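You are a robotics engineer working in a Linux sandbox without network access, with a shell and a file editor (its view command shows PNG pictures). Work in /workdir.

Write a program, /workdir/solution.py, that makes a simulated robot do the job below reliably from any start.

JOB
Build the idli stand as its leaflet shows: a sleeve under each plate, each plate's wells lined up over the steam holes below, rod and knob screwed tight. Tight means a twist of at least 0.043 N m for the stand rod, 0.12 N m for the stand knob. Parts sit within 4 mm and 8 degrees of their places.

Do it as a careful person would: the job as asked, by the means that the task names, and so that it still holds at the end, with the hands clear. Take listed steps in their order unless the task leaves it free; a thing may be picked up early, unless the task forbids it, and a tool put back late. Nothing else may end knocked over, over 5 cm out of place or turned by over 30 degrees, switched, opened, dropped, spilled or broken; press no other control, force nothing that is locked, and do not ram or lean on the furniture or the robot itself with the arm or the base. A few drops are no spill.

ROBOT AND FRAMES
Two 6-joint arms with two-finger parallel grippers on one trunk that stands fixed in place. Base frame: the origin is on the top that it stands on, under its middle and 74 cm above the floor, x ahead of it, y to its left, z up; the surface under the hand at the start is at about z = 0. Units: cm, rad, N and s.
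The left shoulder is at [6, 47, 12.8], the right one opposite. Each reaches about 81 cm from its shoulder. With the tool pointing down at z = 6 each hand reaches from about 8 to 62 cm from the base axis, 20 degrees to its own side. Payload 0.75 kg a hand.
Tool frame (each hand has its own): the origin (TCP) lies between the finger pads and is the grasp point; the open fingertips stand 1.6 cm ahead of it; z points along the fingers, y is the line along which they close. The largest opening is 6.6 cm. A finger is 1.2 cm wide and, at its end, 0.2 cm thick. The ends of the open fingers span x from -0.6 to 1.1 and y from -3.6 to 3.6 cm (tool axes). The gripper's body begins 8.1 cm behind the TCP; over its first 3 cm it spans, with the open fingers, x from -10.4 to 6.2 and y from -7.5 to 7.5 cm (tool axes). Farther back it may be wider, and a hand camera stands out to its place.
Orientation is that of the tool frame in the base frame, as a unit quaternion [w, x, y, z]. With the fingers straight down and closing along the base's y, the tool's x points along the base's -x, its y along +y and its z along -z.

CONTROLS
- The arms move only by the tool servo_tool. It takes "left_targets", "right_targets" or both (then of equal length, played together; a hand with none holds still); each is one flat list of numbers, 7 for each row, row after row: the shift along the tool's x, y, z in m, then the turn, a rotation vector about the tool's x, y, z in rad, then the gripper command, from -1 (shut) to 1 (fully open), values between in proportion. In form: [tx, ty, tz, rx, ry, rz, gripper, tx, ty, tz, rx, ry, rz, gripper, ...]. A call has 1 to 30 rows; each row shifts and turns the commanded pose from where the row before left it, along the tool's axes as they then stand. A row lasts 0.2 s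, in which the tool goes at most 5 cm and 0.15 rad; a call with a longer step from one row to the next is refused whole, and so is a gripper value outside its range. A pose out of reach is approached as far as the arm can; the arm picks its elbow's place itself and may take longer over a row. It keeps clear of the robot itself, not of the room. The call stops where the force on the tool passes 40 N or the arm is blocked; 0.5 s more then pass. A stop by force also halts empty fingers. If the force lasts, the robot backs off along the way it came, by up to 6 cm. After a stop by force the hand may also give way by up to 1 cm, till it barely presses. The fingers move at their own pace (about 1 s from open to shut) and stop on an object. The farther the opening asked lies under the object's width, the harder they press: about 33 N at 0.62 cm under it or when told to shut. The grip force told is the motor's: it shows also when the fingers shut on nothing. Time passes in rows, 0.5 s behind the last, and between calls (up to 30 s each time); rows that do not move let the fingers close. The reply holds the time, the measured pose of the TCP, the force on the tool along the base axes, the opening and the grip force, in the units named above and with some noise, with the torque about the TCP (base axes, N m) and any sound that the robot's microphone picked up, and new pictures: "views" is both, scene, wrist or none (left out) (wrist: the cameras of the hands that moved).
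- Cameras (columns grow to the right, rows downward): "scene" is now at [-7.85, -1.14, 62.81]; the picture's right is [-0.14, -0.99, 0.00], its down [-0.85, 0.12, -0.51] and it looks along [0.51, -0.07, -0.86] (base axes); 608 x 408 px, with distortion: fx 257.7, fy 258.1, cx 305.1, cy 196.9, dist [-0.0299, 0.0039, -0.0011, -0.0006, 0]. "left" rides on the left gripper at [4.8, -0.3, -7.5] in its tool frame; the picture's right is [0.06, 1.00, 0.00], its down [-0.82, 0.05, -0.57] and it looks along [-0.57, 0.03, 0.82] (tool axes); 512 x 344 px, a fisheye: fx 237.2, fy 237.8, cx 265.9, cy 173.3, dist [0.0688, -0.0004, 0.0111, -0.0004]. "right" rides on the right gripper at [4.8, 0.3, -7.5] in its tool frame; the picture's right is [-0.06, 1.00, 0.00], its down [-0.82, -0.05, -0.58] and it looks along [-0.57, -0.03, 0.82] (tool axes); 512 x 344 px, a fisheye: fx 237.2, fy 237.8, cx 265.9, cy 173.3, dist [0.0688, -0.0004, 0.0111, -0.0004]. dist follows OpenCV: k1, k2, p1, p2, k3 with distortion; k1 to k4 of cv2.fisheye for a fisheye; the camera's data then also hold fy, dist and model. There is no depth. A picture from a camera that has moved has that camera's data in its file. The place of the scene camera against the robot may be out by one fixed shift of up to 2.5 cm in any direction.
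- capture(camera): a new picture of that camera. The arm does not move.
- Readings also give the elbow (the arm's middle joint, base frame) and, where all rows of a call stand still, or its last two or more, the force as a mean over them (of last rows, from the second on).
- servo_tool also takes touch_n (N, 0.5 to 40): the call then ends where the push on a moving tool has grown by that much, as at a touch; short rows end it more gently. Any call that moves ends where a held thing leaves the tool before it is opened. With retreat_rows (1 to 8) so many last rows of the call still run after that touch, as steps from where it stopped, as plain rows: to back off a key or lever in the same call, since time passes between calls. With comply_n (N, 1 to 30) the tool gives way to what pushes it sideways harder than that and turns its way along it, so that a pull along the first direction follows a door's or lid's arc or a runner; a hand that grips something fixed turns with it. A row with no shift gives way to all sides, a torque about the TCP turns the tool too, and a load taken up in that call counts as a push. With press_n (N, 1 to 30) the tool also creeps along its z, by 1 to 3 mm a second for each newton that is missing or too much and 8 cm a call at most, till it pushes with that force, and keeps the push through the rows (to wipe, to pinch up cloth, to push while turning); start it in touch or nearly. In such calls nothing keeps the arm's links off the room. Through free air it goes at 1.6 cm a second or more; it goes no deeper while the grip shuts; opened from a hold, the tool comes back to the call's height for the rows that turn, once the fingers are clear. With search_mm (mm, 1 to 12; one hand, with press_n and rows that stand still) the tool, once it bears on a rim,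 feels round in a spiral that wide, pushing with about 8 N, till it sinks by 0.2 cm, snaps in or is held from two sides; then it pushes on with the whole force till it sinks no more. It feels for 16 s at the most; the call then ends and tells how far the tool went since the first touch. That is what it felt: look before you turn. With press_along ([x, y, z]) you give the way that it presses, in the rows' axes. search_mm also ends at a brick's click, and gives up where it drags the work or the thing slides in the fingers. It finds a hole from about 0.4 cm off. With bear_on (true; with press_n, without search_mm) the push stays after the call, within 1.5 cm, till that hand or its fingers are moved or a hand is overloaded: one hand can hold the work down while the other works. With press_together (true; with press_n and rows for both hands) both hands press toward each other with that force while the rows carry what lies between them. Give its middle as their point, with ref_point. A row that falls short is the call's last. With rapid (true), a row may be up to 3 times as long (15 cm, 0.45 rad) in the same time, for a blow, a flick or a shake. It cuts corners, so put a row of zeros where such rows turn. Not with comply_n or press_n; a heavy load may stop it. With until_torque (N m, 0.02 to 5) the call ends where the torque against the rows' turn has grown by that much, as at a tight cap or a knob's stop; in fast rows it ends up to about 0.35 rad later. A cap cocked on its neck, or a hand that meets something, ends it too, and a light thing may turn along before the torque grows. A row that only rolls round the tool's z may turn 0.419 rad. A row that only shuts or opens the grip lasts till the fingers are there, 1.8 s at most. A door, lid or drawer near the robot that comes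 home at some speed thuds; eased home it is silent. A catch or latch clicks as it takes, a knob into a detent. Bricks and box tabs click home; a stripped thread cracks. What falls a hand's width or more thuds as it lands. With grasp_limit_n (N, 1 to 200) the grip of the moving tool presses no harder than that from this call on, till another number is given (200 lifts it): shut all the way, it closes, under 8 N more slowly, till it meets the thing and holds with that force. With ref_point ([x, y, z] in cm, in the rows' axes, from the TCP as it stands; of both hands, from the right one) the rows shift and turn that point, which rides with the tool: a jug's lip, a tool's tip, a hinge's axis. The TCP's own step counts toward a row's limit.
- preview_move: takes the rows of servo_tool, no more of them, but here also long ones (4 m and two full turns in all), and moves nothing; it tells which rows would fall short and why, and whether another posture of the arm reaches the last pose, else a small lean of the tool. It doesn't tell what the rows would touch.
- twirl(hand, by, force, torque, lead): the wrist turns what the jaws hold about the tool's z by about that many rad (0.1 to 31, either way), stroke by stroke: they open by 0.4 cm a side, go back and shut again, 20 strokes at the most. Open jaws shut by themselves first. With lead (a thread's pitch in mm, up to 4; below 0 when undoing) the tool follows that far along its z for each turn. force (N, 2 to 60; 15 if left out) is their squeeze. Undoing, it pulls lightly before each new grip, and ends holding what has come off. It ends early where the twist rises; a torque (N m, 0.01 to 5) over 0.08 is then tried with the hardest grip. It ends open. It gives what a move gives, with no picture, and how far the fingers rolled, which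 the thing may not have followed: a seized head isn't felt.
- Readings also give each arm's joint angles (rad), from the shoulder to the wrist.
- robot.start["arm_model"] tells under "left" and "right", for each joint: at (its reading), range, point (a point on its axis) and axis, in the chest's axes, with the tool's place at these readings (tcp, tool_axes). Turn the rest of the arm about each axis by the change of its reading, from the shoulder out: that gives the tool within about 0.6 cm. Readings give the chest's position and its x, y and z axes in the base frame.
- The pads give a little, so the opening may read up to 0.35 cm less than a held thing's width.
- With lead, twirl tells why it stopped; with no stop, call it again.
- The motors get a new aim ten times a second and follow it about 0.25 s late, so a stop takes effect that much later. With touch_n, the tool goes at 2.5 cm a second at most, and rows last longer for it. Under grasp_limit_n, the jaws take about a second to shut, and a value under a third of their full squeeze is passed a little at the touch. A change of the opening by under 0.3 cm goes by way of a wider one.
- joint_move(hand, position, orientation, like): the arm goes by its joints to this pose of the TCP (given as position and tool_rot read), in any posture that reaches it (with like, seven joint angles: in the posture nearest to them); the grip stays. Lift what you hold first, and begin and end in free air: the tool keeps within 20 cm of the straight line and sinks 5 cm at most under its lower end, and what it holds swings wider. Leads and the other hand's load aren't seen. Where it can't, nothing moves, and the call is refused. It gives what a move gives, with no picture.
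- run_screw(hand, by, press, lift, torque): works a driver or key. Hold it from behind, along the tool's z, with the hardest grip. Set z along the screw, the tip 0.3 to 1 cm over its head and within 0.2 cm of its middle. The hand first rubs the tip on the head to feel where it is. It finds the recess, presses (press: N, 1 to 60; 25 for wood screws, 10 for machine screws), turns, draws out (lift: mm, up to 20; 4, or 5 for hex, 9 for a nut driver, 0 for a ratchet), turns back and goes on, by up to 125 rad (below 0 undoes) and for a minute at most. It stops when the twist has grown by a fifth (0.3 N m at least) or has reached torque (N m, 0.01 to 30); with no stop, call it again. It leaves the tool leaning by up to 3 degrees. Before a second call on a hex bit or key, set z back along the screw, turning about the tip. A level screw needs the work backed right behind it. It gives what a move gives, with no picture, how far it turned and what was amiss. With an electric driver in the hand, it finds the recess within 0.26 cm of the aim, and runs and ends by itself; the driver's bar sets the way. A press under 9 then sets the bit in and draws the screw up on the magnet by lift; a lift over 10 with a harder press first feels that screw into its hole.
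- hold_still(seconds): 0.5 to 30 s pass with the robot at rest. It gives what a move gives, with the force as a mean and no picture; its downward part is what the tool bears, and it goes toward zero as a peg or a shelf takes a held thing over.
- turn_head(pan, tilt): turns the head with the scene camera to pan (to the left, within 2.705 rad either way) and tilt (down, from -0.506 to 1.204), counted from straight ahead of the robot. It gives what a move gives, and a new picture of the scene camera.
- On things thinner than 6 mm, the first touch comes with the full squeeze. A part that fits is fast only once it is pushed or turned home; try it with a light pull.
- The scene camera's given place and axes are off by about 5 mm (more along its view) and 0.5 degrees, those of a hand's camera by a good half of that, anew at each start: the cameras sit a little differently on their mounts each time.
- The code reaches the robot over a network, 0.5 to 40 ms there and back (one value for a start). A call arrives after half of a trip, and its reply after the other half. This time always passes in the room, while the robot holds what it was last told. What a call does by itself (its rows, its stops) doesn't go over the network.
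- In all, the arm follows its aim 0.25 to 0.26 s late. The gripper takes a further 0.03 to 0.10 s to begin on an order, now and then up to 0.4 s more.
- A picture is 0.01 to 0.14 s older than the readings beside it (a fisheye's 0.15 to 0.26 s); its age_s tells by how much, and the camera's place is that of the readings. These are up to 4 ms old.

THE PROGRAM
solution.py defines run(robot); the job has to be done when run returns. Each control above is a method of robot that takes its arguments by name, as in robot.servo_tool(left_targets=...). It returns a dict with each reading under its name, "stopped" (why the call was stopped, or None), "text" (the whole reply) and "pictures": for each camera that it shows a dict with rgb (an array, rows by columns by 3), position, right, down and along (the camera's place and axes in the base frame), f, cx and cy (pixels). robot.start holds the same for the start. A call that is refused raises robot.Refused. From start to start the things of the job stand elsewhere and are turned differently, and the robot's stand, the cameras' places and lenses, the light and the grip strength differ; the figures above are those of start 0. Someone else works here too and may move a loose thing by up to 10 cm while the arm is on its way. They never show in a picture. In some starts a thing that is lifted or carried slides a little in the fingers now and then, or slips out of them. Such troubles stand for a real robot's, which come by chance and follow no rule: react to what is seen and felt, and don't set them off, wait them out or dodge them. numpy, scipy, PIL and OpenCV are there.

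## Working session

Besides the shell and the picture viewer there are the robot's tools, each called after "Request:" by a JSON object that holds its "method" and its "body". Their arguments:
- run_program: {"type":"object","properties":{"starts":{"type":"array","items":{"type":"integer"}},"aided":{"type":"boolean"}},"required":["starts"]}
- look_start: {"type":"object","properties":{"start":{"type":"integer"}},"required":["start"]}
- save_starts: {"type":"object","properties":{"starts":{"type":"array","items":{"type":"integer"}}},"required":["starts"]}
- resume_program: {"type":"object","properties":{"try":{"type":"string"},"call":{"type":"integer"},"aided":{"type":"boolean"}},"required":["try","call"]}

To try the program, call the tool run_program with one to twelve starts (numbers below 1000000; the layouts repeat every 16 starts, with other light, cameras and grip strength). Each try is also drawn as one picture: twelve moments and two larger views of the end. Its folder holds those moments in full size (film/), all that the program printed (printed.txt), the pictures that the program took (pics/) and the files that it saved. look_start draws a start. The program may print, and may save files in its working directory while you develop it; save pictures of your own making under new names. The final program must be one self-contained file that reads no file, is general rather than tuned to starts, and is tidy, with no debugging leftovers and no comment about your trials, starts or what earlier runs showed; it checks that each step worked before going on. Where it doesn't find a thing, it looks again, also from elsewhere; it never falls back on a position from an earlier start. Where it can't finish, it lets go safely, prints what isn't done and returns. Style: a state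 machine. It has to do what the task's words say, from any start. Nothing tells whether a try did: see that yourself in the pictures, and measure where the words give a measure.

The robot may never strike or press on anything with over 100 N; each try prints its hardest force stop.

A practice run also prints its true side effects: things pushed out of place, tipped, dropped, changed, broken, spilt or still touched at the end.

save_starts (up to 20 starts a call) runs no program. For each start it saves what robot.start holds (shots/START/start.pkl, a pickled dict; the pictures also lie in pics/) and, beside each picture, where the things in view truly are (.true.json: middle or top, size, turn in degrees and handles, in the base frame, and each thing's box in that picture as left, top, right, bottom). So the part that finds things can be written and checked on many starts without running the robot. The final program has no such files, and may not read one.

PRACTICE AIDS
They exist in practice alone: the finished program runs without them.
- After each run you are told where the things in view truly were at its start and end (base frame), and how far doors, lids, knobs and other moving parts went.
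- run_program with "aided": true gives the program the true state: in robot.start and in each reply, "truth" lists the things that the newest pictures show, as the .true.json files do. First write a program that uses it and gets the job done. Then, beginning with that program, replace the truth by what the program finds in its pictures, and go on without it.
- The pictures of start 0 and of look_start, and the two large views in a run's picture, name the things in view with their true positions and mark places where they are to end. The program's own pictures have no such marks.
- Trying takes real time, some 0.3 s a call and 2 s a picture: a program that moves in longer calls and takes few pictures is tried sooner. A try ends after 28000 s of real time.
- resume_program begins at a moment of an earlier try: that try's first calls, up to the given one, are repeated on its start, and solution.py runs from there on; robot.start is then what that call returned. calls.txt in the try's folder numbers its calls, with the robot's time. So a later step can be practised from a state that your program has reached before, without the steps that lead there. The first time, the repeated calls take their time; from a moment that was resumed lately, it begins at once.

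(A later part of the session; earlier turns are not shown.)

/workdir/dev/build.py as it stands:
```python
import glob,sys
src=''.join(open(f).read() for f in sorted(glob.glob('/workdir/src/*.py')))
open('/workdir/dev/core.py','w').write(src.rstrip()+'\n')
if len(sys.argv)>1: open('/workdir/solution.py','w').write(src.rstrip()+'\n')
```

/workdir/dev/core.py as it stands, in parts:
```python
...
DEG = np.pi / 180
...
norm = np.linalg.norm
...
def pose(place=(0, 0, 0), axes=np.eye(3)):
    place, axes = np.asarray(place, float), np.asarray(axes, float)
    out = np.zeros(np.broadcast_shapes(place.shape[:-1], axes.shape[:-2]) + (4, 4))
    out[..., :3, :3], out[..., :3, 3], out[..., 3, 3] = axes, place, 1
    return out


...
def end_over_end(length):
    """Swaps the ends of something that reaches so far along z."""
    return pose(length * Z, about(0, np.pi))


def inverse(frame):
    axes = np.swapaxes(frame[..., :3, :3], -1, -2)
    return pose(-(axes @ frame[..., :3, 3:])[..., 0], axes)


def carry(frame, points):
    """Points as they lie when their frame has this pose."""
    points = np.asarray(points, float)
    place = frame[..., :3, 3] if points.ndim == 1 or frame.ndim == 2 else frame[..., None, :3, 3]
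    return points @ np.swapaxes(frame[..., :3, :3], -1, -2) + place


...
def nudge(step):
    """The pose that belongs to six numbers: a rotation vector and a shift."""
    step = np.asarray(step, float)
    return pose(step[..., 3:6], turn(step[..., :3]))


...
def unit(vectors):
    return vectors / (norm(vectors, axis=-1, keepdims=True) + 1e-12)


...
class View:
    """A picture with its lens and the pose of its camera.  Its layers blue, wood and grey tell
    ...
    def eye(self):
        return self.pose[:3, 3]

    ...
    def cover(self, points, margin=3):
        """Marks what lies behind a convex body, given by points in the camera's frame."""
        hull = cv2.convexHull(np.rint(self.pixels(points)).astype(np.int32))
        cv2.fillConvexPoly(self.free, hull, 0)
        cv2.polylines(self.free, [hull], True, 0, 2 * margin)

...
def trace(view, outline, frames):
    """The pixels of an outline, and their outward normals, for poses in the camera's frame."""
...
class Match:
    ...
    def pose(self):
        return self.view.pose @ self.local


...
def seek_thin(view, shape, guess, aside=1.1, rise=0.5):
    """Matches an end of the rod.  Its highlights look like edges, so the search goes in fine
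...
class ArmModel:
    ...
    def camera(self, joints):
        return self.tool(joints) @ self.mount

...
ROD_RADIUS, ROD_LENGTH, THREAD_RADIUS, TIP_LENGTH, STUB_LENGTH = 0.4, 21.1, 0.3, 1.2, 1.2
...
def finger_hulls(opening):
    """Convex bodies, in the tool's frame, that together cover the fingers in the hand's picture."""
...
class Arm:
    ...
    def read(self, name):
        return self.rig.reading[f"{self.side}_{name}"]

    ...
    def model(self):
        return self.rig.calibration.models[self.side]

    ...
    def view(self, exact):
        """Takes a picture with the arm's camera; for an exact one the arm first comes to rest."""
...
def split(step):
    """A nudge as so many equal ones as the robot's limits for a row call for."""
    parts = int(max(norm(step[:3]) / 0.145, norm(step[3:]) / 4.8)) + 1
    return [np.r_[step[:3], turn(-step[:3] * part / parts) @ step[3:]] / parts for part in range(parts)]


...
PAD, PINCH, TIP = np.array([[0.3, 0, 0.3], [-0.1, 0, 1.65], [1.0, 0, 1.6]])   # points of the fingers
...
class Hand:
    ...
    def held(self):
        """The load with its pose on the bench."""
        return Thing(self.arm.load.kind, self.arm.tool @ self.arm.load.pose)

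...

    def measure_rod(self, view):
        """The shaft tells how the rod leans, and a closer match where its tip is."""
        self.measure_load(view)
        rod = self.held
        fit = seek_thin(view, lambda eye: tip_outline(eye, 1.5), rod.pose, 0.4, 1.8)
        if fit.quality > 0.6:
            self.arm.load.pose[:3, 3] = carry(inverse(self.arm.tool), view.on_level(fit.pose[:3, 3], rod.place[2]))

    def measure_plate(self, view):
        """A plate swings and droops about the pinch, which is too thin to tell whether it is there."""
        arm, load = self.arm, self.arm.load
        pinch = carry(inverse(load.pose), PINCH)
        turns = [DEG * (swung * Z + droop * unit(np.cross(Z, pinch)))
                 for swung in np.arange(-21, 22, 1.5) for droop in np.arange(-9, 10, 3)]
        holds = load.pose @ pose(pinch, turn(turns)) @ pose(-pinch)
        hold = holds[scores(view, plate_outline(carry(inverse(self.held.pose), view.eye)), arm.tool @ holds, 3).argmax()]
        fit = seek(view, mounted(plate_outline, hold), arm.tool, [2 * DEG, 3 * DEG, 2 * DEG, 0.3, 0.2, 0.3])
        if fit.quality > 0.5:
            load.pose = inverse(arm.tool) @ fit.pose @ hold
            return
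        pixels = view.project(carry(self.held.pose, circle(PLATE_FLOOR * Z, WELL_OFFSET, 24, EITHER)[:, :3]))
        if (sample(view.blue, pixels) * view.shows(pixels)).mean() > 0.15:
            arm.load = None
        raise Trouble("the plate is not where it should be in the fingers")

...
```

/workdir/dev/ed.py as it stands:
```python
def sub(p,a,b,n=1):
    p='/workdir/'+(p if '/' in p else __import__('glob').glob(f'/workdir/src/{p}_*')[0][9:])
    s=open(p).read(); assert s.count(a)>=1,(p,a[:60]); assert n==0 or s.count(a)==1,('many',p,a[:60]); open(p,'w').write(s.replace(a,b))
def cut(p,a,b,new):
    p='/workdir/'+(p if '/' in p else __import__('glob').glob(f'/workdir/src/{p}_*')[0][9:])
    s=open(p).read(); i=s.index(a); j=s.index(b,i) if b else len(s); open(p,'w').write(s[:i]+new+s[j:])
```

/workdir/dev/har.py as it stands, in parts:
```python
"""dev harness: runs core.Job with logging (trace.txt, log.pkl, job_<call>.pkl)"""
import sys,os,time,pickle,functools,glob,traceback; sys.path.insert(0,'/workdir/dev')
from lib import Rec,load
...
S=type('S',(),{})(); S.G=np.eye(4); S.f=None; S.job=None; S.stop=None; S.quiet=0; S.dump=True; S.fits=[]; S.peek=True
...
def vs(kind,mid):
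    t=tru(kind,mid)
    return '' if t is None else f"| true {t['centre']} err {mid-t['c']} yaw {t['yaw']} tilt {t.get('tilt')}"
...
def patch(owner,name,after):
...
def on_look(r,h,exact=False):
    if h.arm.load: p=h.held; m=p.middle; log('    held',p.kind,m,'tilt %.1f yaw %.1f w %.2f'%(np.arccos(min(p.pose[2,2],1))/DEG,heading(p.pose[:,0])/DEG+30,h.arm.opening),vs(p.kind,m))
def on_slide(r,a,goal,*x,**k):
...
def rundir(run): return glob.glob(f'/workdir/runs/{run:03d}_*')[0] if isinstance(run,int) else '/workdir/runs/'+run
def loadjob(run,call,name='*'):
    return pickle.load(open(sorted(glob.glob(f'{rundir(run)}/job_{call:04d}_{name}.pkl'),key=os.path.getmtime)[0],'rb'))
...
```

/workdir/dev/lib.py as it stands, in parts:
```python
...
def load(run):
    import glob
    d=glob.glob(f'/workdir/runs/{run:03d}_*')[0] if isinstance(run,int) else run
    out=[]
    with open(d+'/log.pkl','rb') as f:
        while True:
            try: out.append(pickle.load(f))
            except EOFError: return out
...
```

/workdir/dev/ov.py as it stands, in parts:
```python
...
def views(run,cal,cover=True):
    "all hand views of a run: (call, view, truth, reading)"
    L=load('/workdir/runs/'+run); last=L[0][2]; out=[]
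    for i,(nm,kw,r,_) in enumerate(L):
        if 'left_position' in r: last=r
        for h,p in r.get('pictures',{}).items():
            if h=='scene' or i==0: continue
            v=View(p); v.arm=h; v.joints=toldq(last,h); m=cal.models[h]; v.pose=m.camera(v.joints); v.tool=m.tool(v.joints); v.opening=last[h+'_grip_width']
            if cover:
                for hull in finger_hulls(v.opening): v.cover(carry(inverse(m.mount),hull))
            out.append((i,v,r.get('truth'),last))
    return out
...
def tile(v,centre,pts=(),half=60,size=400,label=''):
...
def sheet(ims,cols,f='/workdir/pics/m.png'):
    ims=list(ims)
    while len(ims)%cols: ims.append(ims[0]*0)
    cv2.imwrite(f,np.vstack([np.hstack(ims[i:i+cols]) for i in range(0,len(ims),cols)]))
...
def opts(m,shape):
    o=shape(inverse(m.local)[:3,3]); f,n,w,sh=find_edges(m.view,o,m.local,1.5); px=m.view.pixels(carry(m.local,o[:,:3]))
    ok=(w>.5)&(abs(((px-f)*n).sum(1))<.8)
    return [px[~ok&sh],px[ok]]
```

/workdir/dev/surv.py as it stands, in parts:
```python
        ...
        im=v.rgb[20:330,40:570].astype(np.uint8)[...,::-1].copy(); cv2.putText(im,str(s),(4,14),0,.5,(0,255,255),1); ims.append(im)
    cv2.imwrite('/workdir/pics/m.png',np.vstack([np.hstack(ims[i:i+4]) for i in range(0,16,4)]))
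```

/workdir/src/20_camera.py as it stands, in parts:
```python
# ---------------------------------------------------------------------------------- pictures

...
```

```bash
cd /workdir && sed -n '/== pick/,$p' runs/035_start49/trace.txt | head -90 | cut -c1-210
```

```text
  34 == pick n=0 right t=79 real=144
  36     seek <genexpr> q0.54 s1.00 d[-0.46  0.04 -0.02] r[-0. -0. -0.]
  39     seek <genexpr> q0.70 s1.00 d[ 0.05 -0.08 -0.24] r[ 0. -0.  0.]
  39     intersect [38.14 -2.86 22.19] miss 0.03 moved [-0.47 -0.13  0.1 ] | true [38.8, -3.0, 11.6] err [-0.31  0.01  0.04] yaw -88.0 tilt 1
  39     pinpoint the top of the rod [38.14 -2.86 22.19] 
  42     slide r z 17.9 miss [-0.03 -0.2  -0.13] [-0.3 -0.  -0.1] F [1.4, -0.2, 2.1]
  43     slide r z 16.5 miss [-0.04 -0.11 -0.12] [-0.5  0.3 -0.1] F [0.7, 1.9, 1.4]
  44     slide r z 15.4 miss [-0.09 -0.04  0.13] [0.1 0.1 0.1] F [3.3, 5.7, 0.6]
  46     slide r z 22.5 miss [ 0.08  0.08 -0.16] [ 0.1 -0.1  0.1] F [-4.1, -5.3, -2.7]
  47     seek measure_load q0.42 s1.00 d[0.07 0.02 0.  ] r[-0.5  3.6  0.1]
  47     seek measure_rod q0.65 s1.00 d[ 0.05  0.06 -0.9 ] r[-0.  0.  0.]
  47     held rod [37.95 -3.28 18.42] tilt 3.3 yaw -57.7 w 0.67 | true [38.7, -2.8, 16.1] err [-0.41 -0.61  2.32] yaw -87.0 tilt 1
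  47 == choose n=0 right t=99 real=180
  47 == bring_rod n=0 right t=99 real=180
  47     seat az90 t16 fall 0.0
  49     seek measure_load q0.51 s1.00 d[-0.1 -0.   0. ] r[ 0.4 -2.5 -0.1]
  49     seek measure_rod q0.46 s1.00 d[-0.11 -0.   -0.59] r[ 0. -0. -0.]
  49     held rod [ 21.27 -13.74  16.68] tilt 2.8 yaw -30.2 w 0.67 | true [21.7, -13.3, 14.4] err [-0.05 -0.62  2.28] yaw -59.0 tilt 3
  49     seek find_hole q0.76 s0.74 d[-0.17 -0.03  0.16] r[ 0.  0. -0.]
  49     seek find_hole q0.65 s0.90 d[ 0.   -0.04 -0.  ] r[0. 0. 0.]
  50     slide r z 19.0 miss [-0.04 -0.14  0.09] [ 0.  -0.4 -0.3] F [-1.7, -4.0, -1.8]
  51     slide r z 17.8 miss [0.04 0.36 0.77] [ 1.5 -0.5  0.1] F [0.3, 1.3, 11.8]
  52     slide r z 16.8 miss [0.07 0.34 1.18] [ 1.7 -0.6 -0.1] F [0.9, 2.4, 18.3]
  53     slide r z 19.1 miss [ 0.03 -0.49 -1.15] [-1.8  0.6 -0. ] F [-2.0, -3.1, -1.4]
  54     slide r z 17.8 miss [ 0.04 -0.14  0.13] [-0.2  0.1  0.1] F [1.9, 1.6, 4.6]
  55     slide r z 16.8 miss [0.01 0.61 0.94] [ 1.9 -0.6 -0.1] F [1.1, 2.0, 19.1]
  56     slide r z 19.1 miss [-0.   -0.44 -0.76] [-1.1  0.5 -0. ] F [0.1, -0.5, -3.8]
  57     slide r z 17.8 miss [ 0.06  0.   -0.11] [-0.5  0.3 -0.7] F [0.5, 1.8, 8.6]
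  58     slide r z 16.8 miss [-0.14  0.49  0.8 ] [ 1.6 -0.3 -0.1] F [0.9, 3.5, 16.5]
  59     slide r z 19.1 miss [-0.02 -0.46 -0.65] [-1.   0.4 -0.4] F [-0.3, -0.5, -3.4]
  60     slide r z 17.8 miss [ 0.03 -0.29 -0.51] [-0.9  0.3 -0.1] F [0.7, 0.3, 0.7]
  61     slide r z 16.8 miss [ 0.02 -0.12 -0.07] [-0.5  0.2 -0. ] F [0.5, -0.2, 1.6]
  62     slide r z 15.4 miss [-0.08  0.62  0.82] [ 1.6 -0.6  0.2] F [1.0, 3.1, 14.0]
  62     peck [-0.7   0.   -0.01] depth -0.11 foot [ 22.75 -12.37   0.  ]
  62 == insert_rod n=0 right t=116 real=217
  63     slide r z 18.3 miss [ 0.08 -0.02 -0.05] [-0.2  0.   0. ] F [0.1, 0.1, -3.0]
  64     slide r z 20.6 miss [-0.06 -0.13 -0.17] [-0.1 -0.3  0.2] F [1.1, 3.1, -1.6]
  65     seek measure_load q0.51 s1.00 d[ 0.19 -0.02  0.  ] r[ 0.2  5.7 -0.1]
  65     seek measure_rod q0.62 s1.00 d[-0.12 -0.01 -0.89] r[-0.  0.  0.]
  65     held rod [ 21.12 -14.89  16.42] tilt 5.8 yaw -29.7 w 0.67 | true [21.6, -14.3, 15.3] err [-0.1  -0.77  1.12] yaw -64.0 tilt 9
  65     seek find_hole q0.95 s0.65 d[ 0.01 -0.01  0.16] r[ 0.  0. -0.]
  65     seek find_hole q0.91 s0.69 d[ 0.   -0.02 -0.  ] r[0. 0. 0.]
  66     slide r z 19.2 miss [0.09 0.07 0.17] [ 0.2 -0.1 -0.1] F [-0.4, 0.2, 2.2]
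  67     slide r z 18.0 miss [-0.08  0.03 -0.01] [0. 0. 0.] F [1.1, -0.2, 1.0]
  68     slide r z 17.0 miss [0.   0.31 0.56] [ 0.8 -0.2  0. ] F [-0.5, -0.5, 8.9]
  69     slide r z 19.3 miss [ 0.12 -0.17 -0.17] [-0.4  0.1 -0.3] F [-0.7, 0.2, -3.1]
  70     slide r z 18.0 miss [-0.04 -0.09 -0.24] [-0.2 -0.  -0. ] F [-0.2, -0.3, -0.1]
  71     slide r z 17.0 miss [0.   0.22 0.49] [ 0.7 -0.2  0.2] F [-0.4, 2.0, 6.1]
  72     slide r z 19.3 miss [-0.05 -0.21 -0.41] [-0.5  0.2  0.1] F [0.8, 1.0, -3.5]
  73     slide r z 18.0 miss [-0.06 -0.06 -0.19] [-0.2  0.  -0. ] F [-0.3, -0.4, 0.8]
  74     slide r z 17.0 miss [-0.02  0.18  0.46] [ 0.6 -0.1 -0. ] F [-0.7, 2.0, 7.7]
  75     slide r z 19.3 miss [ 0.04 -0.14 -0.35] [-0.4  0.2 -0.1] F [0.1, 0.7, -2.6]
  76     slide r z 18.0 miss [ 0.03 -0.09 -0.07] [-0.3  0.   0. ] F [1.3, -0.3, 1.4]
  77     slide r z 17.0 miss [0.09 0.19 0.4 ] [ 0.4 -0.1 -0.2] F [1.2, -0.4, 6.5]
  78     slide r z 15.7 miss [-0.06  0.95  1.53] [ 3.1 -0.7 -0.4] F [-0.3, 5.6, 20.9]
  78     peck [0. 0. 0.] depth -0.81 foot [ 22.77 -12.35   0.  ]
  79     slide r z 19.2 miss [ 0.03 -0.1  -0.27] [-0.1  0.1 -0.1] F [-0.2, 0.9, -3.2]
  80     slide r z 20.6 miss [ 0.04 -0.02 -0.15] [-0.1 -0.2 -0.3] F [2.1, 2.2, -0.5]
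  81     seek measure_load q0.76 s0.92 d[-0.03 -0.03  0.  ] r[ 0.6  1.4 -0.4]
  81     seek measure_rod q0.59 s0.59 d[ 0.01  0.   -0.83] r[-0.  0. -0.]
  81     held rod [ 21.37 -14.52  16.26] tilt 2.0 yaw -30.1 w 0.67 | true [21.8, -14.5, 15.4] err [-0.04 -0.2   0.86] yaw -73.0 tilt 15
  81     seek find_hole q0.87 s0.53 d[ 0.   -0.03  0.1 ] r[ 0.  0. -0.]
  81     seek find_hole q0.75 s0.56 d[ 0.01 -0.04 -0.  ] r[0. 0. 0.]
  82     slide r z 19.2 miss [-0.04  0.08 -0.  ] [-0.1 -0.2  0.3] F [-1.7, -2.8, -1.8]
  83     slide r z 18.0 miss [-0.03 -0.04  0.01] [0.1 0.1 0. ] F [-0.2, 0.1, 0.7]
  84     slide r z 17.0 miss [-0.04 -0.08 -0.04] [-0.   0.1 -0.3] F [0.9, -0.5, 0.9]
  85     slide r z 19.3 miss [ 0.14  0.09 -0.08] [-0.2 -0.1  0.2] F [0.8, -0.2, -3.7]
  86     slide r z 18.0 miss [0.01 0.   0.03] [0.1 0.1 0.1] F [-0.3, 0.5, 0.5]
  87     slide r z 17.0 miss [0.04 0.06 0.01] [-0.   0.1 -0.3] F [0.2, 0.3, 0.8]
  88     slide r z 15.7 miss [-0.03  0.05  0.08] [ 0.1  0.1 -0.1] F [0.6, 0.7, 3.9]
  88     peck [0. 0. 0.] depth 0.62 foot [ 22.79 -12.39   0.  ]
  89     slide r z 15.8 miss [-0.02 -0.02 -0.05] [0.  0.2 0. ] F [-1.2, -2.7, -2.8]
  91     slide r z 24.1 miss [-0.03 -0.03  0.09] [-0.  -0.1  0.2] F [0.4, 1.3, -2.0]
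  91     let go
  91 == survey n=1 right t=148 real=277
  93   loose ppppppksssssS foot [ 22.79 -12.39] | true [23.2, -12.5, 0.9] err [-0.03 -0.07 -0.01] yaw -90.0 tilt 0
  93 == choose n=1 right t=152 real=285
  93 == hold_foot n=1 right t=152 real=285
  95     seek refit q0.60 s0.85 d[-0.08 -0.06 -0.02] r[-0.1  0.1 -0. ]
  95     refit 0.60
  95     inspect foot [ 22.71 -12.46   0.55] | true [23.2, -12.5, 0.9] err [-0.11 -0.13 -0.35] yaw -90.0 tilt 0
  96     slide l z 5.3 miss [-0.45 -0.09 -0.07] [ 0.3  0.2 -0.3] F [-1.3, 3.2, 0.0]
  97     seek refit q0.71 s0.75 d[ 0.16  0.1  -0.  ] r[-0.1 -0.   0. ]
  97     refit 0.71
  97     inspect foot [ 22.87 -12.36   0.54] | true [23.2, -12.5, 0.9] err [ 0.05 -0.03 -0.36] yaw -90.0 tilt 0
  98     slide l z 3.4 miss [-0.33 -0.1  -0.09] [ 0.4 -0.2 -0.8] F [0.5, -0.7, 1.2]
  99     slide l z 2.3 miss [-0.12 -0.01  0.01] [ 0.1 -0.1 -0. ] F [0.5, 0.6, 2.3]
 101     slide l z 2.3 miss [ 0.05 -0.01  0.03] [-0.5 -0.  -0.1] F [1.1, -4.0, -2.3]
 102     seek refit q0.57 s0.52 d[ 0.22  0.01 -0.  ] r[-0.1 -0.1  0. ]
 102     refit 0.57
```

View /workdir/runs/035_start49/film.png

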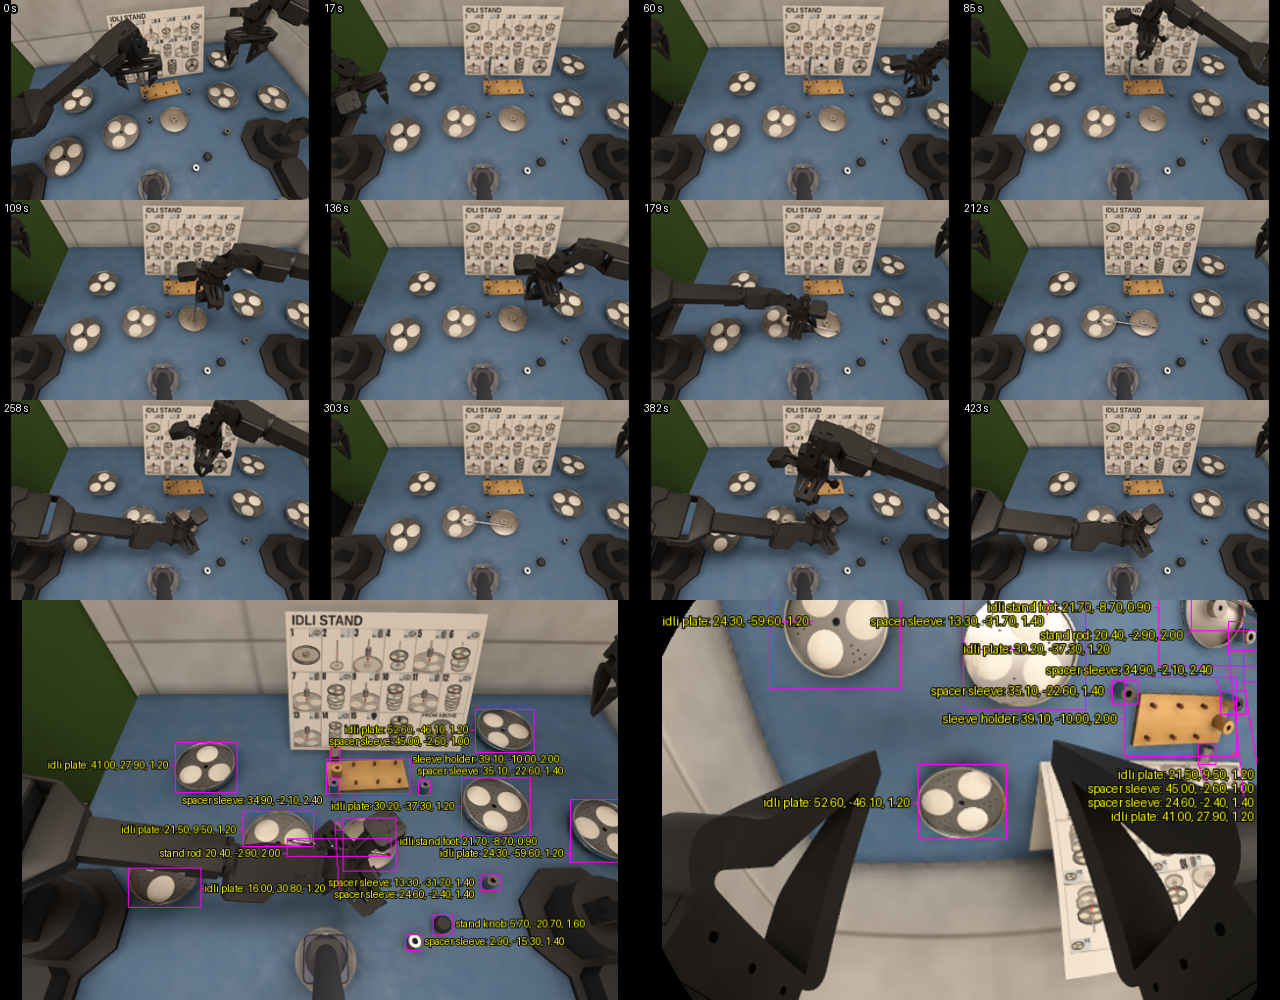

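```bash
cd /workdir
cat > /tmp/n2.py <<'F'
import sys; sys.path.insert(0,'/workdir/dev')
from har import *
ims=[]
for run,c in [(35,47),(35,49),(35,65),(35,81),(34,47),(34,49),(33,46),(33,59),(32,0)]:
    L=load(rundir(run))
    if run==32: c=[int(f.split('job_')[1][:4]) for f in glob.glob(rundir(32)+'/job_*bring_rod*')][0]
    while not any(k!='scene' for k in L[c][2].get('pictures',{})): c-=1
    im=[p for k,p in L[c][2]['pictures'].items() if k!='scene'][0]['rgb'][:,110:420,::-1].copy(); cv2.putText(im,f'{run}:{c}',(4,14),0,.5,(0,255,255),1); ims.append(cv2.resize(im,None,fx=1.2,fy=1.2))
ims.append(ims[0]*0)
cv2.imwrite('pics/m.png',np.vstack([np.hstack(ims[:5]),np.hstack(ims[5:])]))
F
python3 /tmp/n2.py; cat src/20_camera.py | sed -n '95,290p'
```

```text
def sample(layer, pixels):
    return map_coordinates(layer, [pixels[..., 1], pixels[..., 0]], order=1, mode="nearest")


# An outline is an array with a row for each point of an edge: its place (3), the way along the
# edge (3), the way out of the shape (3), and whether the inside is brighter, darker or either.
BRIGHT, DARK, EITHER = 1, -1, 0


def edge(points, along, outward, shade):
    points = np.asarray(points, float)
    return np.hstack([points, np.broadcast_to(along, points.shape),
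                      np.broadcast_to(outward, points.shape), np.full((len(points), 1), shade)])


def circle(middle, radius, count, shade, start=0.0, span=2 * np.pi):
    angle = start + (np.arange(count) + 0.5) * span / count
    outward = np.stack([np.cos(angle), np.sin(angle), 0 * angle], 1)
    return edge(np.asarray(middle) + radius * outward, np.cross(Z, outward), outward, shade)


def line(start, end, outward, count, shade):
    return edge(np.linspace(start, end, count), unit(np.subtract(end, start)), outward, shade)


def limbs(eye, radius, low, high, count, shade):
    """The two sides of a cylinder about z, as seen from the eye."""
    spread = np.arccos(min(radius / max(np.hypot(eye[0], eye[1]), 1e-6), 0.9))
    sides = [level(heading(eye) + sign * spread) for sign in (-1, 1)]
    return np.vstack([line(radius * s + low * Z, radius * s + high * Z, s, count, shade)
                      for s in sides])


def near_arc(eye, height, radius, count, shade, span=2.4):
    return circle(height * Z, radius, count, shade, heading(eye) - span / 2, span)


def far_arc(eye, height, radius, count, shade, span=2.4):
    return near_arc(-eye, height, radius, count, shade, span)


def barrel(eye, radius, low, high, count, shade):
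    """The silhouette of a cylinder about z."""
    top = (far_arc if eye[2] > high else near_arc)(eye, high, radius, count, shade)
    bottom = (far_arc if eye[2] < low else near_arc)(eye, low, radius, count, shade)
    top[:, 8], bottom[:, 8] = 1, -1
    return np.vstack([limbs(eye, radius, low + 0.1, high - 0.1, count, shade), top, bottom])


def in_line(eye, outline, height, radius):
    """Which points of an outline are seen in line with a disc about z."""
    points = outline[:, :3]
    share = (height - points[:, 2:]) / (eye[2] - points[:, 2:] + 1e-9)
    return (norm((points + share * (eye - points))[:, :2], axis=1) < radius) & (share[:, 0] < 1)


def mounted(shape, frame):
    """The same shape, given in a frame in which its own has this pose."""
    def outline(eye):
        own = shape(carry(inverse(frame), eye))
        return np.hstack([carry(frame, own[:, :3]), own[:, 3:9] @ np.kron(np.eye(2), frame[:3, :3].T), own[:, 9:]])
    return outline


def trace(view, outline, frames):
    """The pixels of an outline, and their outward normals, for poses in the camera's frame."""
    axes = np.swapaxes(frames[..., :3, :3], -1, -2)
    points = outline[:, :3] @ axes + frames[..., None, :3, 3]
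    pixels = view.pixels(points)
    along = view.pixels(points + 0.01 * outline[:, 3:6] @ axes) - pixels
    outward = view.pixels(points + 0.01 * outline[:, 6:9] @ axes) - pixels
    normals = unit(np.stack([along[..., 1], -along[..., 0]], -1))
    return pixels, normals * np.sign((normals * outward).sum(-1, keepdims=True))


def contrast(inside, outside, shade):
    """How strong an edge of the expected kind lies between two colours."""
    step = (inside - outside) / (0.5 * (inside + outside).mean(-1, keepdims=True) + 40)
    return np.where(shade == EITHER, norm(step, axis=-1) / np.sqrt(3),
                    shade * (step @ [0.5, 0.4, 0.1]))


def scores(view, outline, frames, width=1.2, full=0.2):
    """For each of many poses in the base frame, how well the outline lies on edges (0 to 1)."""
    pixels, normals = trace(view, outline, inverse(view.pose) @ frames)
    strength = contrast(view.colours(pixels - width * normals),
                        view.colours(pixels + width * normals), outline[:, 9])
    shown = view.shows(pixels)
    total = (np.tanh(strength / full) * shown).sum(-1)
    return total / np.maximum(shown.sum(-1), 0.6 * len(outline))


def find_edges(view, outline, frame, reach):
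    """Looks across each point of the outline for the edge, up to so many pixels away."""
    pixels, normals = trace(view, outline, frame)
    steps = np.arange(-reach - 1.25, reach + 1.26, 0.25)
    colours = view.colours(pixels[:, None] + steps[:, None] * normals[:, None])
    strength = contrast(colours[:, :-6], colours[:, 6:], outline[:, 9:])
    steps, rows = steps[3:-3], np.arange(len(outline))
    peak = (strength[:, 1:-1] > strength[:, :-2]) & (strength[:, 1:-1] >= strength[:, 2:])
    liking = np.sqrt(np.maximum(strength[:, 1:-1], 0)) * np.exp(-0.5 * (steps[1:-1] / reach) ** 2)
    best = (liking * peak).argmax(1) + 1
    before, top, after = (strength[rows, best + i] for i in (-1, 0, 1))
    offset = steps[best] + 0.125 * np.clip((before - after) / (before - 2 * top + after - 1e-9), -1, 1)
    found = pixels + offset[:, None] * normals
    weight = np.clip((top - 0.025) / 0.08, 0, 1) * peak[rows, best - 1] * view.shows(found)
    return found, normals, weight, view.tells(pixels)


@dataclass
class Match:
    """A shape fitted to a picture."""
    view: View
    local: np.ndarray        # its pose in the camera's frame
    weight: np.ndarray       # information on a nudge of that pose
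    shown: float             # share of the outline that is in sight
    quality: float           # share of that which lies on an edge

    @property
    def pose(self):
        return self.view.pose @ self.local


def match(view, shape, guess, slack, reaches=(5, 3, 2, 1.5), start=None):
    """Fits shape(eye), an outline, to the picture; slack tells how far each of its six
    coordinates may be from the guess."""
    first, frame = inverse(view.pose) @ np.array([guess, guess if start is None else start])
    prior = np.diag(np.r_[np.asarray(slack, float), 0.2] ** -2.0)
    swell = 0.0
    for reach in reaches:
        outline = shape(inverse(frame)[:3, 3])
        found, normals, strength, shown = find_edges(view, outline, frame, reach)
        for scale in (max(reach / 2, 0.6), max(reach / 3, 0.5), max(reach / 4, 0.4)):
            points = carry(frame, outline[:, :3])
            pixels = view.pixels(points)
            miss = ((pixels - found) * normals).sum(1) + swell
            slope = np.stack([((view.pixels(points + 1e-4 * axis) - pixels) * normals).sum(1) / 1e-4
                              for axis in frame[:3, :3].T], 1)
            slope = np.hstack([np.cross(outline[:, :3], slope), slope, np.ones((len(miss), 1))])
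            weight = strength / (1 + (miss / scale) ** 2) ** 2 / (2 * scale) ** 2
            information = slope.T @ (slope * weight[:, None])
            drift = np.r_[nudge_of(inverse(first) @ frame), swell]
            step = -np.linalg.solve(information + prior, slope.T @ (weight * miss) + prior @ drift)
            frame, swell = frame @ nudge(step), swell + step[6]
    tied = information[:6, 6]
    information = information[:6, :6] - np.outer(tied, tied) / (information[6, 6] + prior[6, 6])
    quality = float((strength * shown * (abs(miss) < 0.8)).sum() / max(shown.sum(), 1))
    return Match(view, frame, information, float(shown.mean()), quality)


SCATTER = np.vstack([np.zeros(6), 2 * qmc.Halton(6, scramble=False).random(160)[1:] - 1])


def seek(view, shape, guess, slack, enough=0.7):
    """Matches a shape from the best of many poses up to twice the slack away from the guess,
    and from near the guess as well if the quality of that is not enough."""
    eye = carry(inverse(guess), view.eye)
    outline, slack, fits = shape(eye), np.asarray(slack, float), []
    blur = max(slack[3:].max(), slack[:2].max() * norm(outline[:, :3], axis=1).mean()) * view.focal[0] / norm(eye)
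    for scales in ((2, 0.7), (0.9, 0.3)):
        best = guess
        for scale in scales:
            frames = best @ nudge(scale * slack * SCATTER)
            width = np.clip(0.15 * scale * blur, 1, 5)
            best = frames[scores(view, outline, frames, width).argmax()]
        fits.append(match(view, shape, guess, slack, (2.5 * width, width + 1, 1.5, 1.5), best))
        if fits[0].quality >= enough:
            break
    return max(fits, key=lambda fit: fit.quality)


def seek_thin(view, shape, guess, aside=1.1, rise=0.5):
    """Matches an end of the rod.  Its highlights look like edges, so the search goes in fine
    steps and asks for calm just outside the outline."""
    eye = carry(inverse(guess), view.eye)
    outline, pixel = shape(eye), norm(eye) / view.focal[0]
    wider = outline.copy()
    wider[:, :3] += 3 * pixel * outline[:, 6:9]
    u, w = np.meshgrid(np.arange(-aside, aside, 0.5 * pixel), np.arange(-rise, rise, pixel))
    frames = guess @ pose(u.reshape(-1, 1) * level(heading(eye) + np.pi / 2) + w.reshape(-1, 1) * Z)
    marks = scores(view, outline, frames, 0.8, 0.1) - 0.6 * scores(view, wider, frames, 0.8, 0.1)
    best = frames[np.argmax(marks - 0.04 * ((u / aside) ** 2 + (w / rise) ** 2).ravel())]
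    return match(view, shape, best, upright_within(0.15, 0.15), (1.3, 1.3))


def upright_within(shift, rise, yaw=0.3 * DEG):
    return [0.3 * DEG, 0.3 * DEG, yaw, shift, shift, rise]
```

View /workdir/pics/m.png

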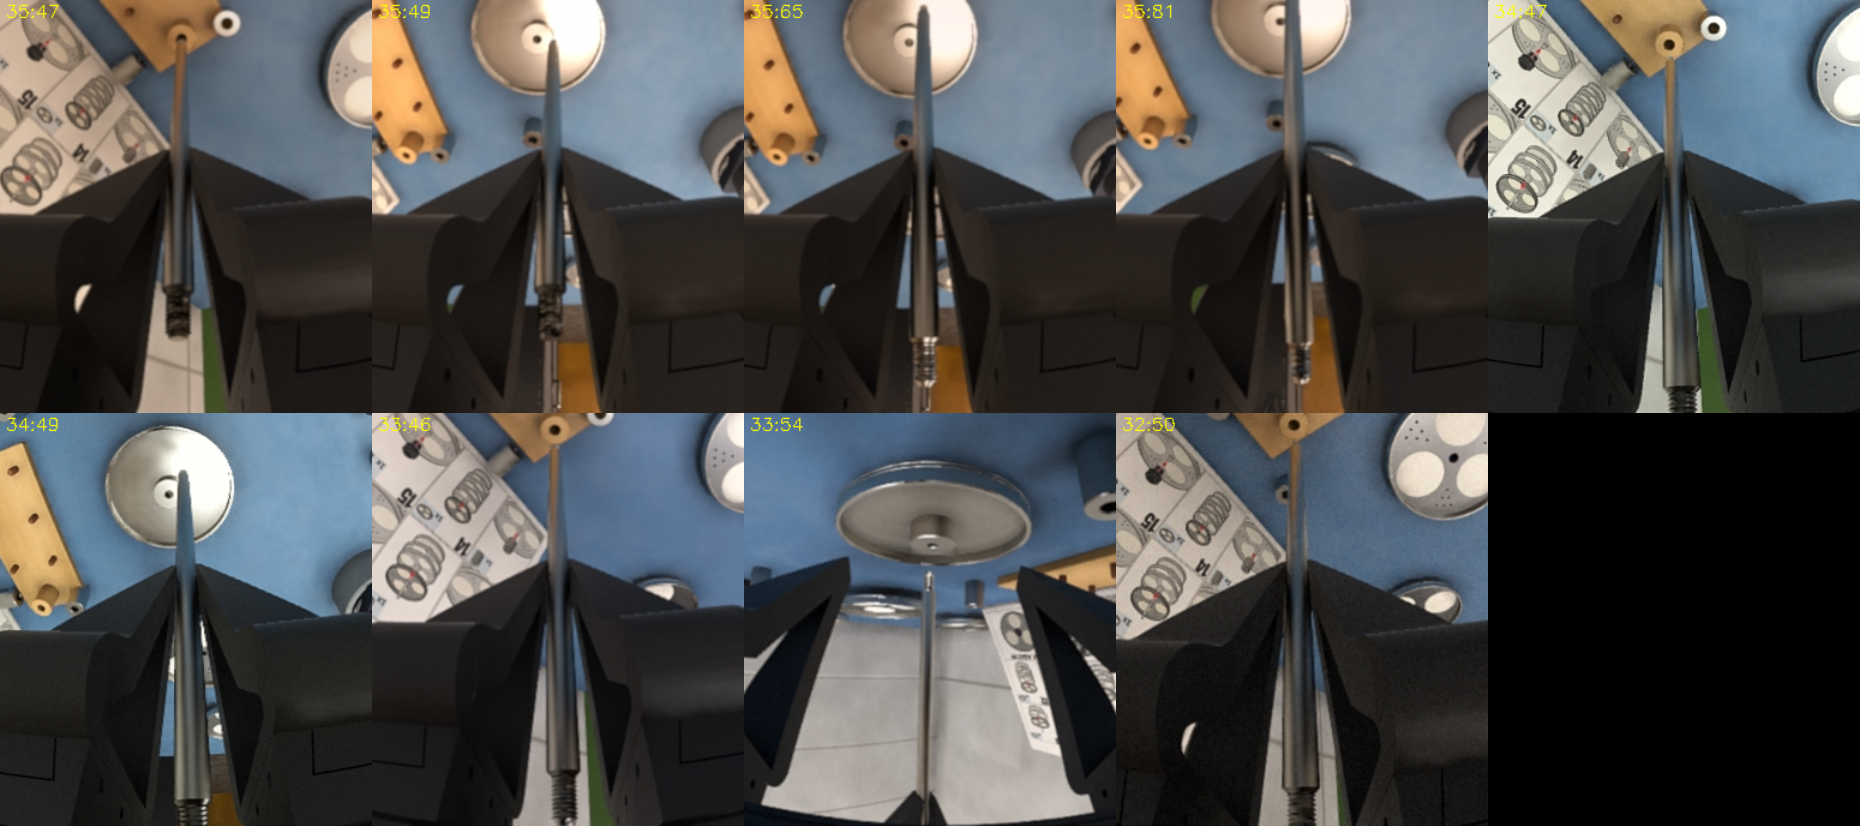

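```bash
cd /workdir && grep -A7 "== screw_rod" runs/035_start49/trace.txt | grep seek | cut -c1-80 | head -24; echo; cat runs/03[1245]*/trace.txt | grep "genexpr" | awk '{print $4}' | sort | uniq -c | awk '{printf "%s:%s ",$2,$1}'; echo; cat dev/trod.py | head -40; sed -n 1,94p src/20_camera.py
```

```text
 104     seek <genexpr> q0.18 s1.00 d[ 0.42  0.48 -0.25] r[-0.  0.  0.]
 107     seek <genexpr> q0.02 s1.00 d[-0.81  0.62 -0.08] r[0. 0. 0.]
 123     seek <genexpr> q0.16 s1.00 d[0.51 0.64 0.04] r[-0.  0.  0.]
 126     seek <genexpr> q0.00 s1.00 d[-0.47  0.36 -0.02] r[0. 0. 0.]
 143     seek <genexpr> q0.01 s1.00 d[-0.08 -0.06 -0.16] r[-0.  0. -0.]
 146     seek <genexpr> q0.00 s1.00 d[0.13 0.28 0.03] r[0. 0. 0.]
 164     seek <genexpr> q0.20 s0.27 d[ 0.78  0.54 -0.21] r[ 0. -0.  0.]
 167     seek <genexpr> q0.00 s1.00 d[ 0.    0.   -0.02] r[0. 0. 0.]
 185     seek <genexpr> q0.15 s0.25 d[ 0.78  0.54 -0.09] r[ 0. -0. -0.]
 188     seek <genexpr> q0.00 s1.00 d[ 0.03  0.06 -0.01] r[0. 0. 0.]
 206     seek <genexpr> q0.00 s0.93 d[-0.2  -0.13 -0.04] r[ 0. -0. -0.]
 209     seek <genexpr> q0.00 s1.00 d[-0.04 -0.12 -0.19] r[ 0. -0.  0.]
 227     seek <genexpr> q0.20 s0.46 d[ 0.81  0.59 -0.27] r[ 0. -0. -0.]
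 230     seek <genexpr> q0.00 s1.00 d[-0.01 -0.03  0.02] r[0. 0. 0.]
 248     seek <genexpr> q0.14 s0.25 d[ 0.75  0.51 -0.33] r[ 0. -0. -0.]
 251     seek <genexpr> q0.13 s1.00 d[0.45 1.03 0.47] r[ 0. -0.  0.]
 269     seek <genexpr> q0.18 s0.29 d[0.75 0.53 0.01] r[-0.  0. -0.]
 272     seek <genexpr> q0.00 s1.00 d[-0.02 -0.05 -0.06] r[0. 0. 0.]

q0.00:8 q0.01:1 q0.02:1 q0.13:1 q0.14:1 q0.15:1 q0.16:1 q0.18:2 q0.20:2 q0.24:1 q0.42:1 q0.45:2 q0.47:2 q0.50:1 q0.51:3 q0.52:2 q0.53:1 q0.54:1 q0.57:4 q0.58:2 q0.59:4 q0.60:5 q0.61:2 q0.62:2 q0.63:3 q0.64:4 q0.65:4 q0.66:3 q0.67:1 q0.68:2 q0.69:5 q0.70:5 q0.71:3 q0.72:1 q0.73:2 q0.75:4 q0.76:2 q0.77:3 q0.78:3 q0.79:2 q0.80:1 q0.81:1 q0.82:1 q0.83:1 q0.85:3 q0.86:2 q0.90:1 q0.92:2 
import sys; sys.path.insert(0,'/workdir/dev')
from har import *
from ov import tile,sheet,opts
def on_level(view,point,height): return view.eye+(point-view.eye)*(height-view.eye[2])/(point[2]-view.eye[2])
ims=[]
for run in (27,28,31,32,33):
    d=rundir(run); L=load(d); off=int(open(d+'/offset').read()) if os.path.exists(d+'/offset') else 0
    tr=open(d+'/trace.txt').read().split('\n')
    starts=[int(l[:4]) for l in tr if '== bring_rod' in l]; ins=[int(l[:4]) for l in tr if '== insert_rod' in l]
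    pecks=[int(l[:4]) for l in tr if 'slide' in l and ins and int(l[:4])>ins[0] and int(l[:4])<ins[-1]+16 and float(re.search(r'F \[.*, (.*)\]',l)[1])>4.5]
    print(run,starts,ins,pecks)
    for c in starts:
        job,name,G=loadjob(run,c,'bring_rod'); h=job.hand; a=h.arm; end=min([s for s in starts if s>c]+[c+30]); load0=a.load.pose.copy()
        for n in range(c+1,min(end,len(L)+off)):
            r=L[n-off][2]
            if 'left_position' in r: job.rig.reading=r
            if a.side in (r['pictures'] or {}) and abs(a.opening-.7)<.2 and apart(h.held.place,job.bench.foot.place)<2:
                v=View(r['pictures'][a.side]); v.pose=a.model.camera(a.joints)
                shape=mounted(lambda eye:tip_outline(eye,10),a.load.pose); fit=seek(v,shape,a.tool,[DEG,3*DEG,DEG,.25,.05,.03],.5); a.load.pose=inverse(a.tool)@fit.pose@a.load.pose
                sh=lambda eye:tip_outline(eye,1.5); t=seek_thin(v,sh,h.held.pose,.4,1.8); tip=on_level(v,t.pose[:3,3],h.held.place[2]); moved=tip-h.held.place
                a.load.pose[:3,3]=carry(inverse(a.tool),tip); vv=v.without([h.held])
                f=seek(vv,foot_outline,job.bench.foot.pose,upright_within(.5,.3)); b=seek(vv,boss_outline,f.pose,upright_within(.1,.05)); hole=on_level(v,carry(b.pose,BOSS_TOP*Z),BOSS_TOP)
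                print('  ',n,'tip q%.2f'%t.quality,'in tool',a.load.place,'moved',moved,'z %.1f'%tip[2],'foot q%.2f s%.2f'%(f.quality,f.shown),f.pose[:3,3],'boss q%.2f'%b.quality,hole)
                ims.append(tile(v,(tip+hole)/2,opts(t,sh)+opts(b,boss_outline),24,320,f'{run} {n}'))
            if n in pecks or n+1 in pecks:
                o=h.held.place-hole; ax=a.tool[:3,:2].copy(); ax[2]=0
                print('     peck' if n in pecks else '     over',n,'offset in tool xy',o@unit(ax.T).T,'z %.2f'%h.held.place[2])
sheet(ims,5)
# ---------------------------------------------------------------------------------- pictures

class View:
    """A picture with its lens and the pose of its camera.  Its layers blue, wood and grey tell
    how much each pixel looks like the table, like the holder and like metal, plastic or paper."""

    def __init__(self, picture):
        self.rgb = np.asarray(picture["rgb"], np.float32)
        self.smooth = cv2.GaussianBlur(self.rgb, (0, 0), 0.7)
        tint = np.log((self.smooth[..., 2] + 12) / (self.smooth[..., 0] + 12))
        tint -= np.median(np.r_[tint[tint > 0.22], np.full(3000, 0.45)])
        self.blue, self.wood = np.interp(tint, [-0.36, -0.1], [0, 1]), np.interp(tint, [-1.0, -0.68], [1, 0])
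        seam = np.minimum(*[cv2.dilate(layer, np.ones((5, 5))) for layer in (self.blue, self.wood)])
        self.grey = (1 - self.blue - self.wood) * (1 - seam)
        self.focal = np.array([picture["f"], picture.get("fy", picture["f"])])
        self.middle = np.array([picture["cx"], picture["cy"]])
        self.lens = np.array(picture.get("dist", np.zeros(5)), float)
        self.fisheye = picture.get("model") == "fisheye"
        axes = np.array([picture["right"], picture["down"], picture["along"]], float).T
        self.told = self.pose = pose(picture["position"], turn(turn_of(axes)))
        self.free = np.zeros(self.rgb.shape[:2], np.uint8)
        self.free[2:-2, 2:-2] = 1
        self.glare = cv2.erode((self.smooth.min(-1) > 240).astype(np.float32), np.ones((5, 5)))
        self.arm = self.joints = None

    @property
    def eye(self):
        return self.pose[:3, 3]

    def pixels(self, points):
        """Where points given in the camera's frame show."""
        k = self.lens
        if self.fisheye:
            off = np.hypot(points[..., 0], points[..., 1]) + 1e-9
            angle = np.minimum(np.arctan2(off, points[..., 2]), 1.7)
            bent = angle * np.polyval([k[3], k[2], k[1], k[0], 1], angle * angle)
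            return points[..., :2] * (bent / off)[..., None] * self.focal + self.middle
        x, y = (np.clip(points[..., i] / np.maximum(points[..., 2], 1e-3), -3, 3) for i in (0, 1))
        r2 = x * x + y * y
        radial = np.polyval([k[4], k[1], k[0], 1], r2)
        flat = np.stack([x * radial + 2 * k[2] * x * y + k[3] * (r2 + 2 * x * x),
                         y * radial + 2 * k[3] * x * y + k[2] * (r2 + 2 * y * y)], -1)
        return flat * self.focal + self.middle

    def project(self, points):
        return self.pixels(carry(inverse(self.pose), points))

    def on_level(self, point, height):
        """The point at a height that shows where this one does."""
        return self.eye + (point - self.eye) * (height - self.eye[2]) / (point[2] - self.eye[2])

    def shows(self, pixels):
        """Which pixels lie in the picture and are not covered."""
        height, width = self.free.shape
        column = np.clip(np.rint(pixels[..., 0]), 0, width - 1).astype(int)
        row = np.clip(np.rint(pixels[..., 1]), 0, height - 1).astype(int)
        return self.free[row, column] > 0

    def tells(self, pixels):
        """Which pixels show and are not washed out by glare."""
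        return self.shows(pixels) & (sample(self.glare, pixels) < 0.5)

    def cover(self, points, margin=3):
        """Marks what lies behind a convex body, given by points in the camera's frame."""
        hull = cv2.convexHull(np.rint(self.pixels(points)).astype(np.int32))
        cv2.fillConvexPoly(self.free, hull, 0)
        cv2.polylines(self.free, [hull], True, 0, 2 * margin)

    def without(self, things):
        """The same view with what these things take up left out."""
        view = copy.copy(self)
        view.free = self.free.copy()
        for thing in things:
            for solid in thing.body:
                points = carry(inverse(self.pose) @ thing.pose, surface(solid))
                points = points[points[:, 2] > 0.25 * norm(points, axis=1)]
                if len(points):
                    view.cover(points, 1)
        return view

    def whitened(self):
        """The same view with table and holder made white, and highlights made dull."""
        view = copy.copy(self)
        view.smooth = np.dstack([255 - self.grey * (255 - np.minimum(self.smooth[..., 1], 170))] * 3)
        return view

    def colours(self, pixels):
        return np.stack([sample(self.smooth[..., c], pixels) for c in range(3)], -1)

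    def plan(self, layer, xs, ys, height):
        """A layer of the picture as seen from above a level plane, and which of its points show."""
        pixels = self.project(np.stack(np.broadcast_arrays(xs[:, None], ys[None, :], height), -1))
        return sample(layer, pixels), self.shows(pixels)
```

```bash
cd /workdir && cat > dev/trod2.py <<'F'
"offline: measure_rod on all logged own-camera pictures of a held rod"
import sys; sys.path.insert(0,'/workdir/dev')
from har import *
from ov import tile,sheet,opts
ims=[]; fits=[]
patch(core,'seek_thin',lambda r,v,s,*a,**k:fits.append((r,s)))
for run in map(int,sys.argv[1:]):
    d=rundir(run); L=load(d); off=int(open(d+'/offset').read()) if os.path.exists(d+'/offset') else 0
    tr=open(d+'/trace.txt').read().split('\n'); c=[int(l[:4]) for l in tr if '== bring_rod' in l][0]
    job,name,G=loadjob(run,c,'bring_rod'); h=job.hand; a=h.arm; S.G=G
    # the nominal hold, as at the pick
    n=c
    while abs(L[n-off][2][a.side+'_grip_width']-.7)<.2: n-=1
    job.rig.reading=L[n-off][2]; a.load.pose=inverse(a.tool)@job.part.pose; a.load.pose[1,3]=(a.load.pose[1,3]-carry(a.load.pose,13.5*Z)[1])
    print(run,'hold',a.load.place,'tilt %.1f'%(np.arccos(-a.load.pose[2,2])/DEG))
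    for n in range(n+1,min(c+70,len(L)+off)):
        r=L[n-off][2]
        if 'left_position' in r: job.rig.reading=r
        if abs(a.opening-.7)>.2: break
        if a.side in (r['pictures'] or {}):
            v=View(r['pictures'][a.side]); v.pose=a.model.camera(a.joints)
            for hull in finger_hulls(a.opening): v.cover(carry(inverse(a.model.mount),hull))
            fits.clear(); t=time.time(); h.measure_rod(v); p=h.held; S.rob=type('R',(),{})(); S.rob.lastt=r.get('truth')
            print('  ',n,['q%.2f s%.2f'%(f.quality,f.shown) for f,_ in fits],'tip',a.load.place,'tilt %.1f'%(np.arccos(p.pose[2,2])/DEG),vs('rod',p.middle),'%.1fs'%(time.time()-t))
            for f,s in fits: ims.append(tile(v,carry(f.pose,1.2*Z),opts(f,s),min(60,500/norm(f.local[:3,3])),190,f'{run} {n}'))
sheet(ims,10)
F
python3 - <<'F'
import sys; sys.path.insert(0,'/workdir/dev')
from ed import *
cut('75','    def measure_rod(self, view):','    def measure_plate','''    def measure_rod(self, view):
        """The nearer end of the rod tells how far it has slid between the fingers, and the other how it has swung."""
        arm, rod, rays = self.arm, self.arm.load.pose, []

        def hold(change):
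            return pose(PAD) @ nudge(change[:6]) @ pose(-PAD) @ rod @ pose(change[6] * Z)

        def misses(change):
            slack = [DEG, 4 * DEG, DEG, 0.1, 0.05, 0.1, 2 if rays[0][0] is ends[0] else 0.03]
            offs = [np.cross(ray, carry(arm.tool @ hold(change) @ end, TIP_LENGTH * Z) - view.eye) for end, ray in rays]
            return np.r_[change / slack, np.ravel(offs) / 0.02]

        ends = sorted((np.eye(4), end_over_end(ROD_LENGTH)), key=lambda end: norm((rod @ end)[:3, 3]))
        for end in ends:
            fit = seek_thin(view, partial(tip_outline, shaft=1.5), self.held.pose @ end, 0.4, 4)
            if fit.quality > 0.5 and fit.shown > 0.5:
                rays.append((end, unit(carry(fit.pose, TIP_LENGTH * Z) - view.eye)))
                arm.load.pose = hold(least_squares(misses, np.zeros(7)).x)

''')
F
python3 dev/build.py; OMP_NUM_THREADS=1 python3 dev/trod2.py 27 28 31 32 33 34 35
```

```text
27 hold [ 4.93  0.07 14.71] tilt 18.0
   46 ['q0.48 s0.78', 'q0.80 s1.00'] tip [ 4.53  0.11 14.83] tilt 1.8 | true [46.0, 14.2, 18.6] err [ 0.05 -0.04 -0.19] yaw -91.0 tilt 1 0.9s
   48 ['q0.50 s0.76', 'q0.92 s1.00'] tip [ 4.58  0.08 14.82] tilt 0.1 | true [29.8, 6.9, 16.7] err [ 0.11 -0.07 -0.23] yaw -105.0 tilt 0 0.8sTraceback (most recent call last):
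  File "/workdir/dev/trod2.py", line 9, in <module>
    tr=open(d+'/trace.txt').read().split('\n'); c=[int(l[:4]) for l in tr if '== bring_rod' in l][0]
                                                  ~~~~~~~~~~~~~~~~~~~~~~~~~~~~~~~~~~~~~~~~~~~~~~~^^^
IndexError: list index out of range
```

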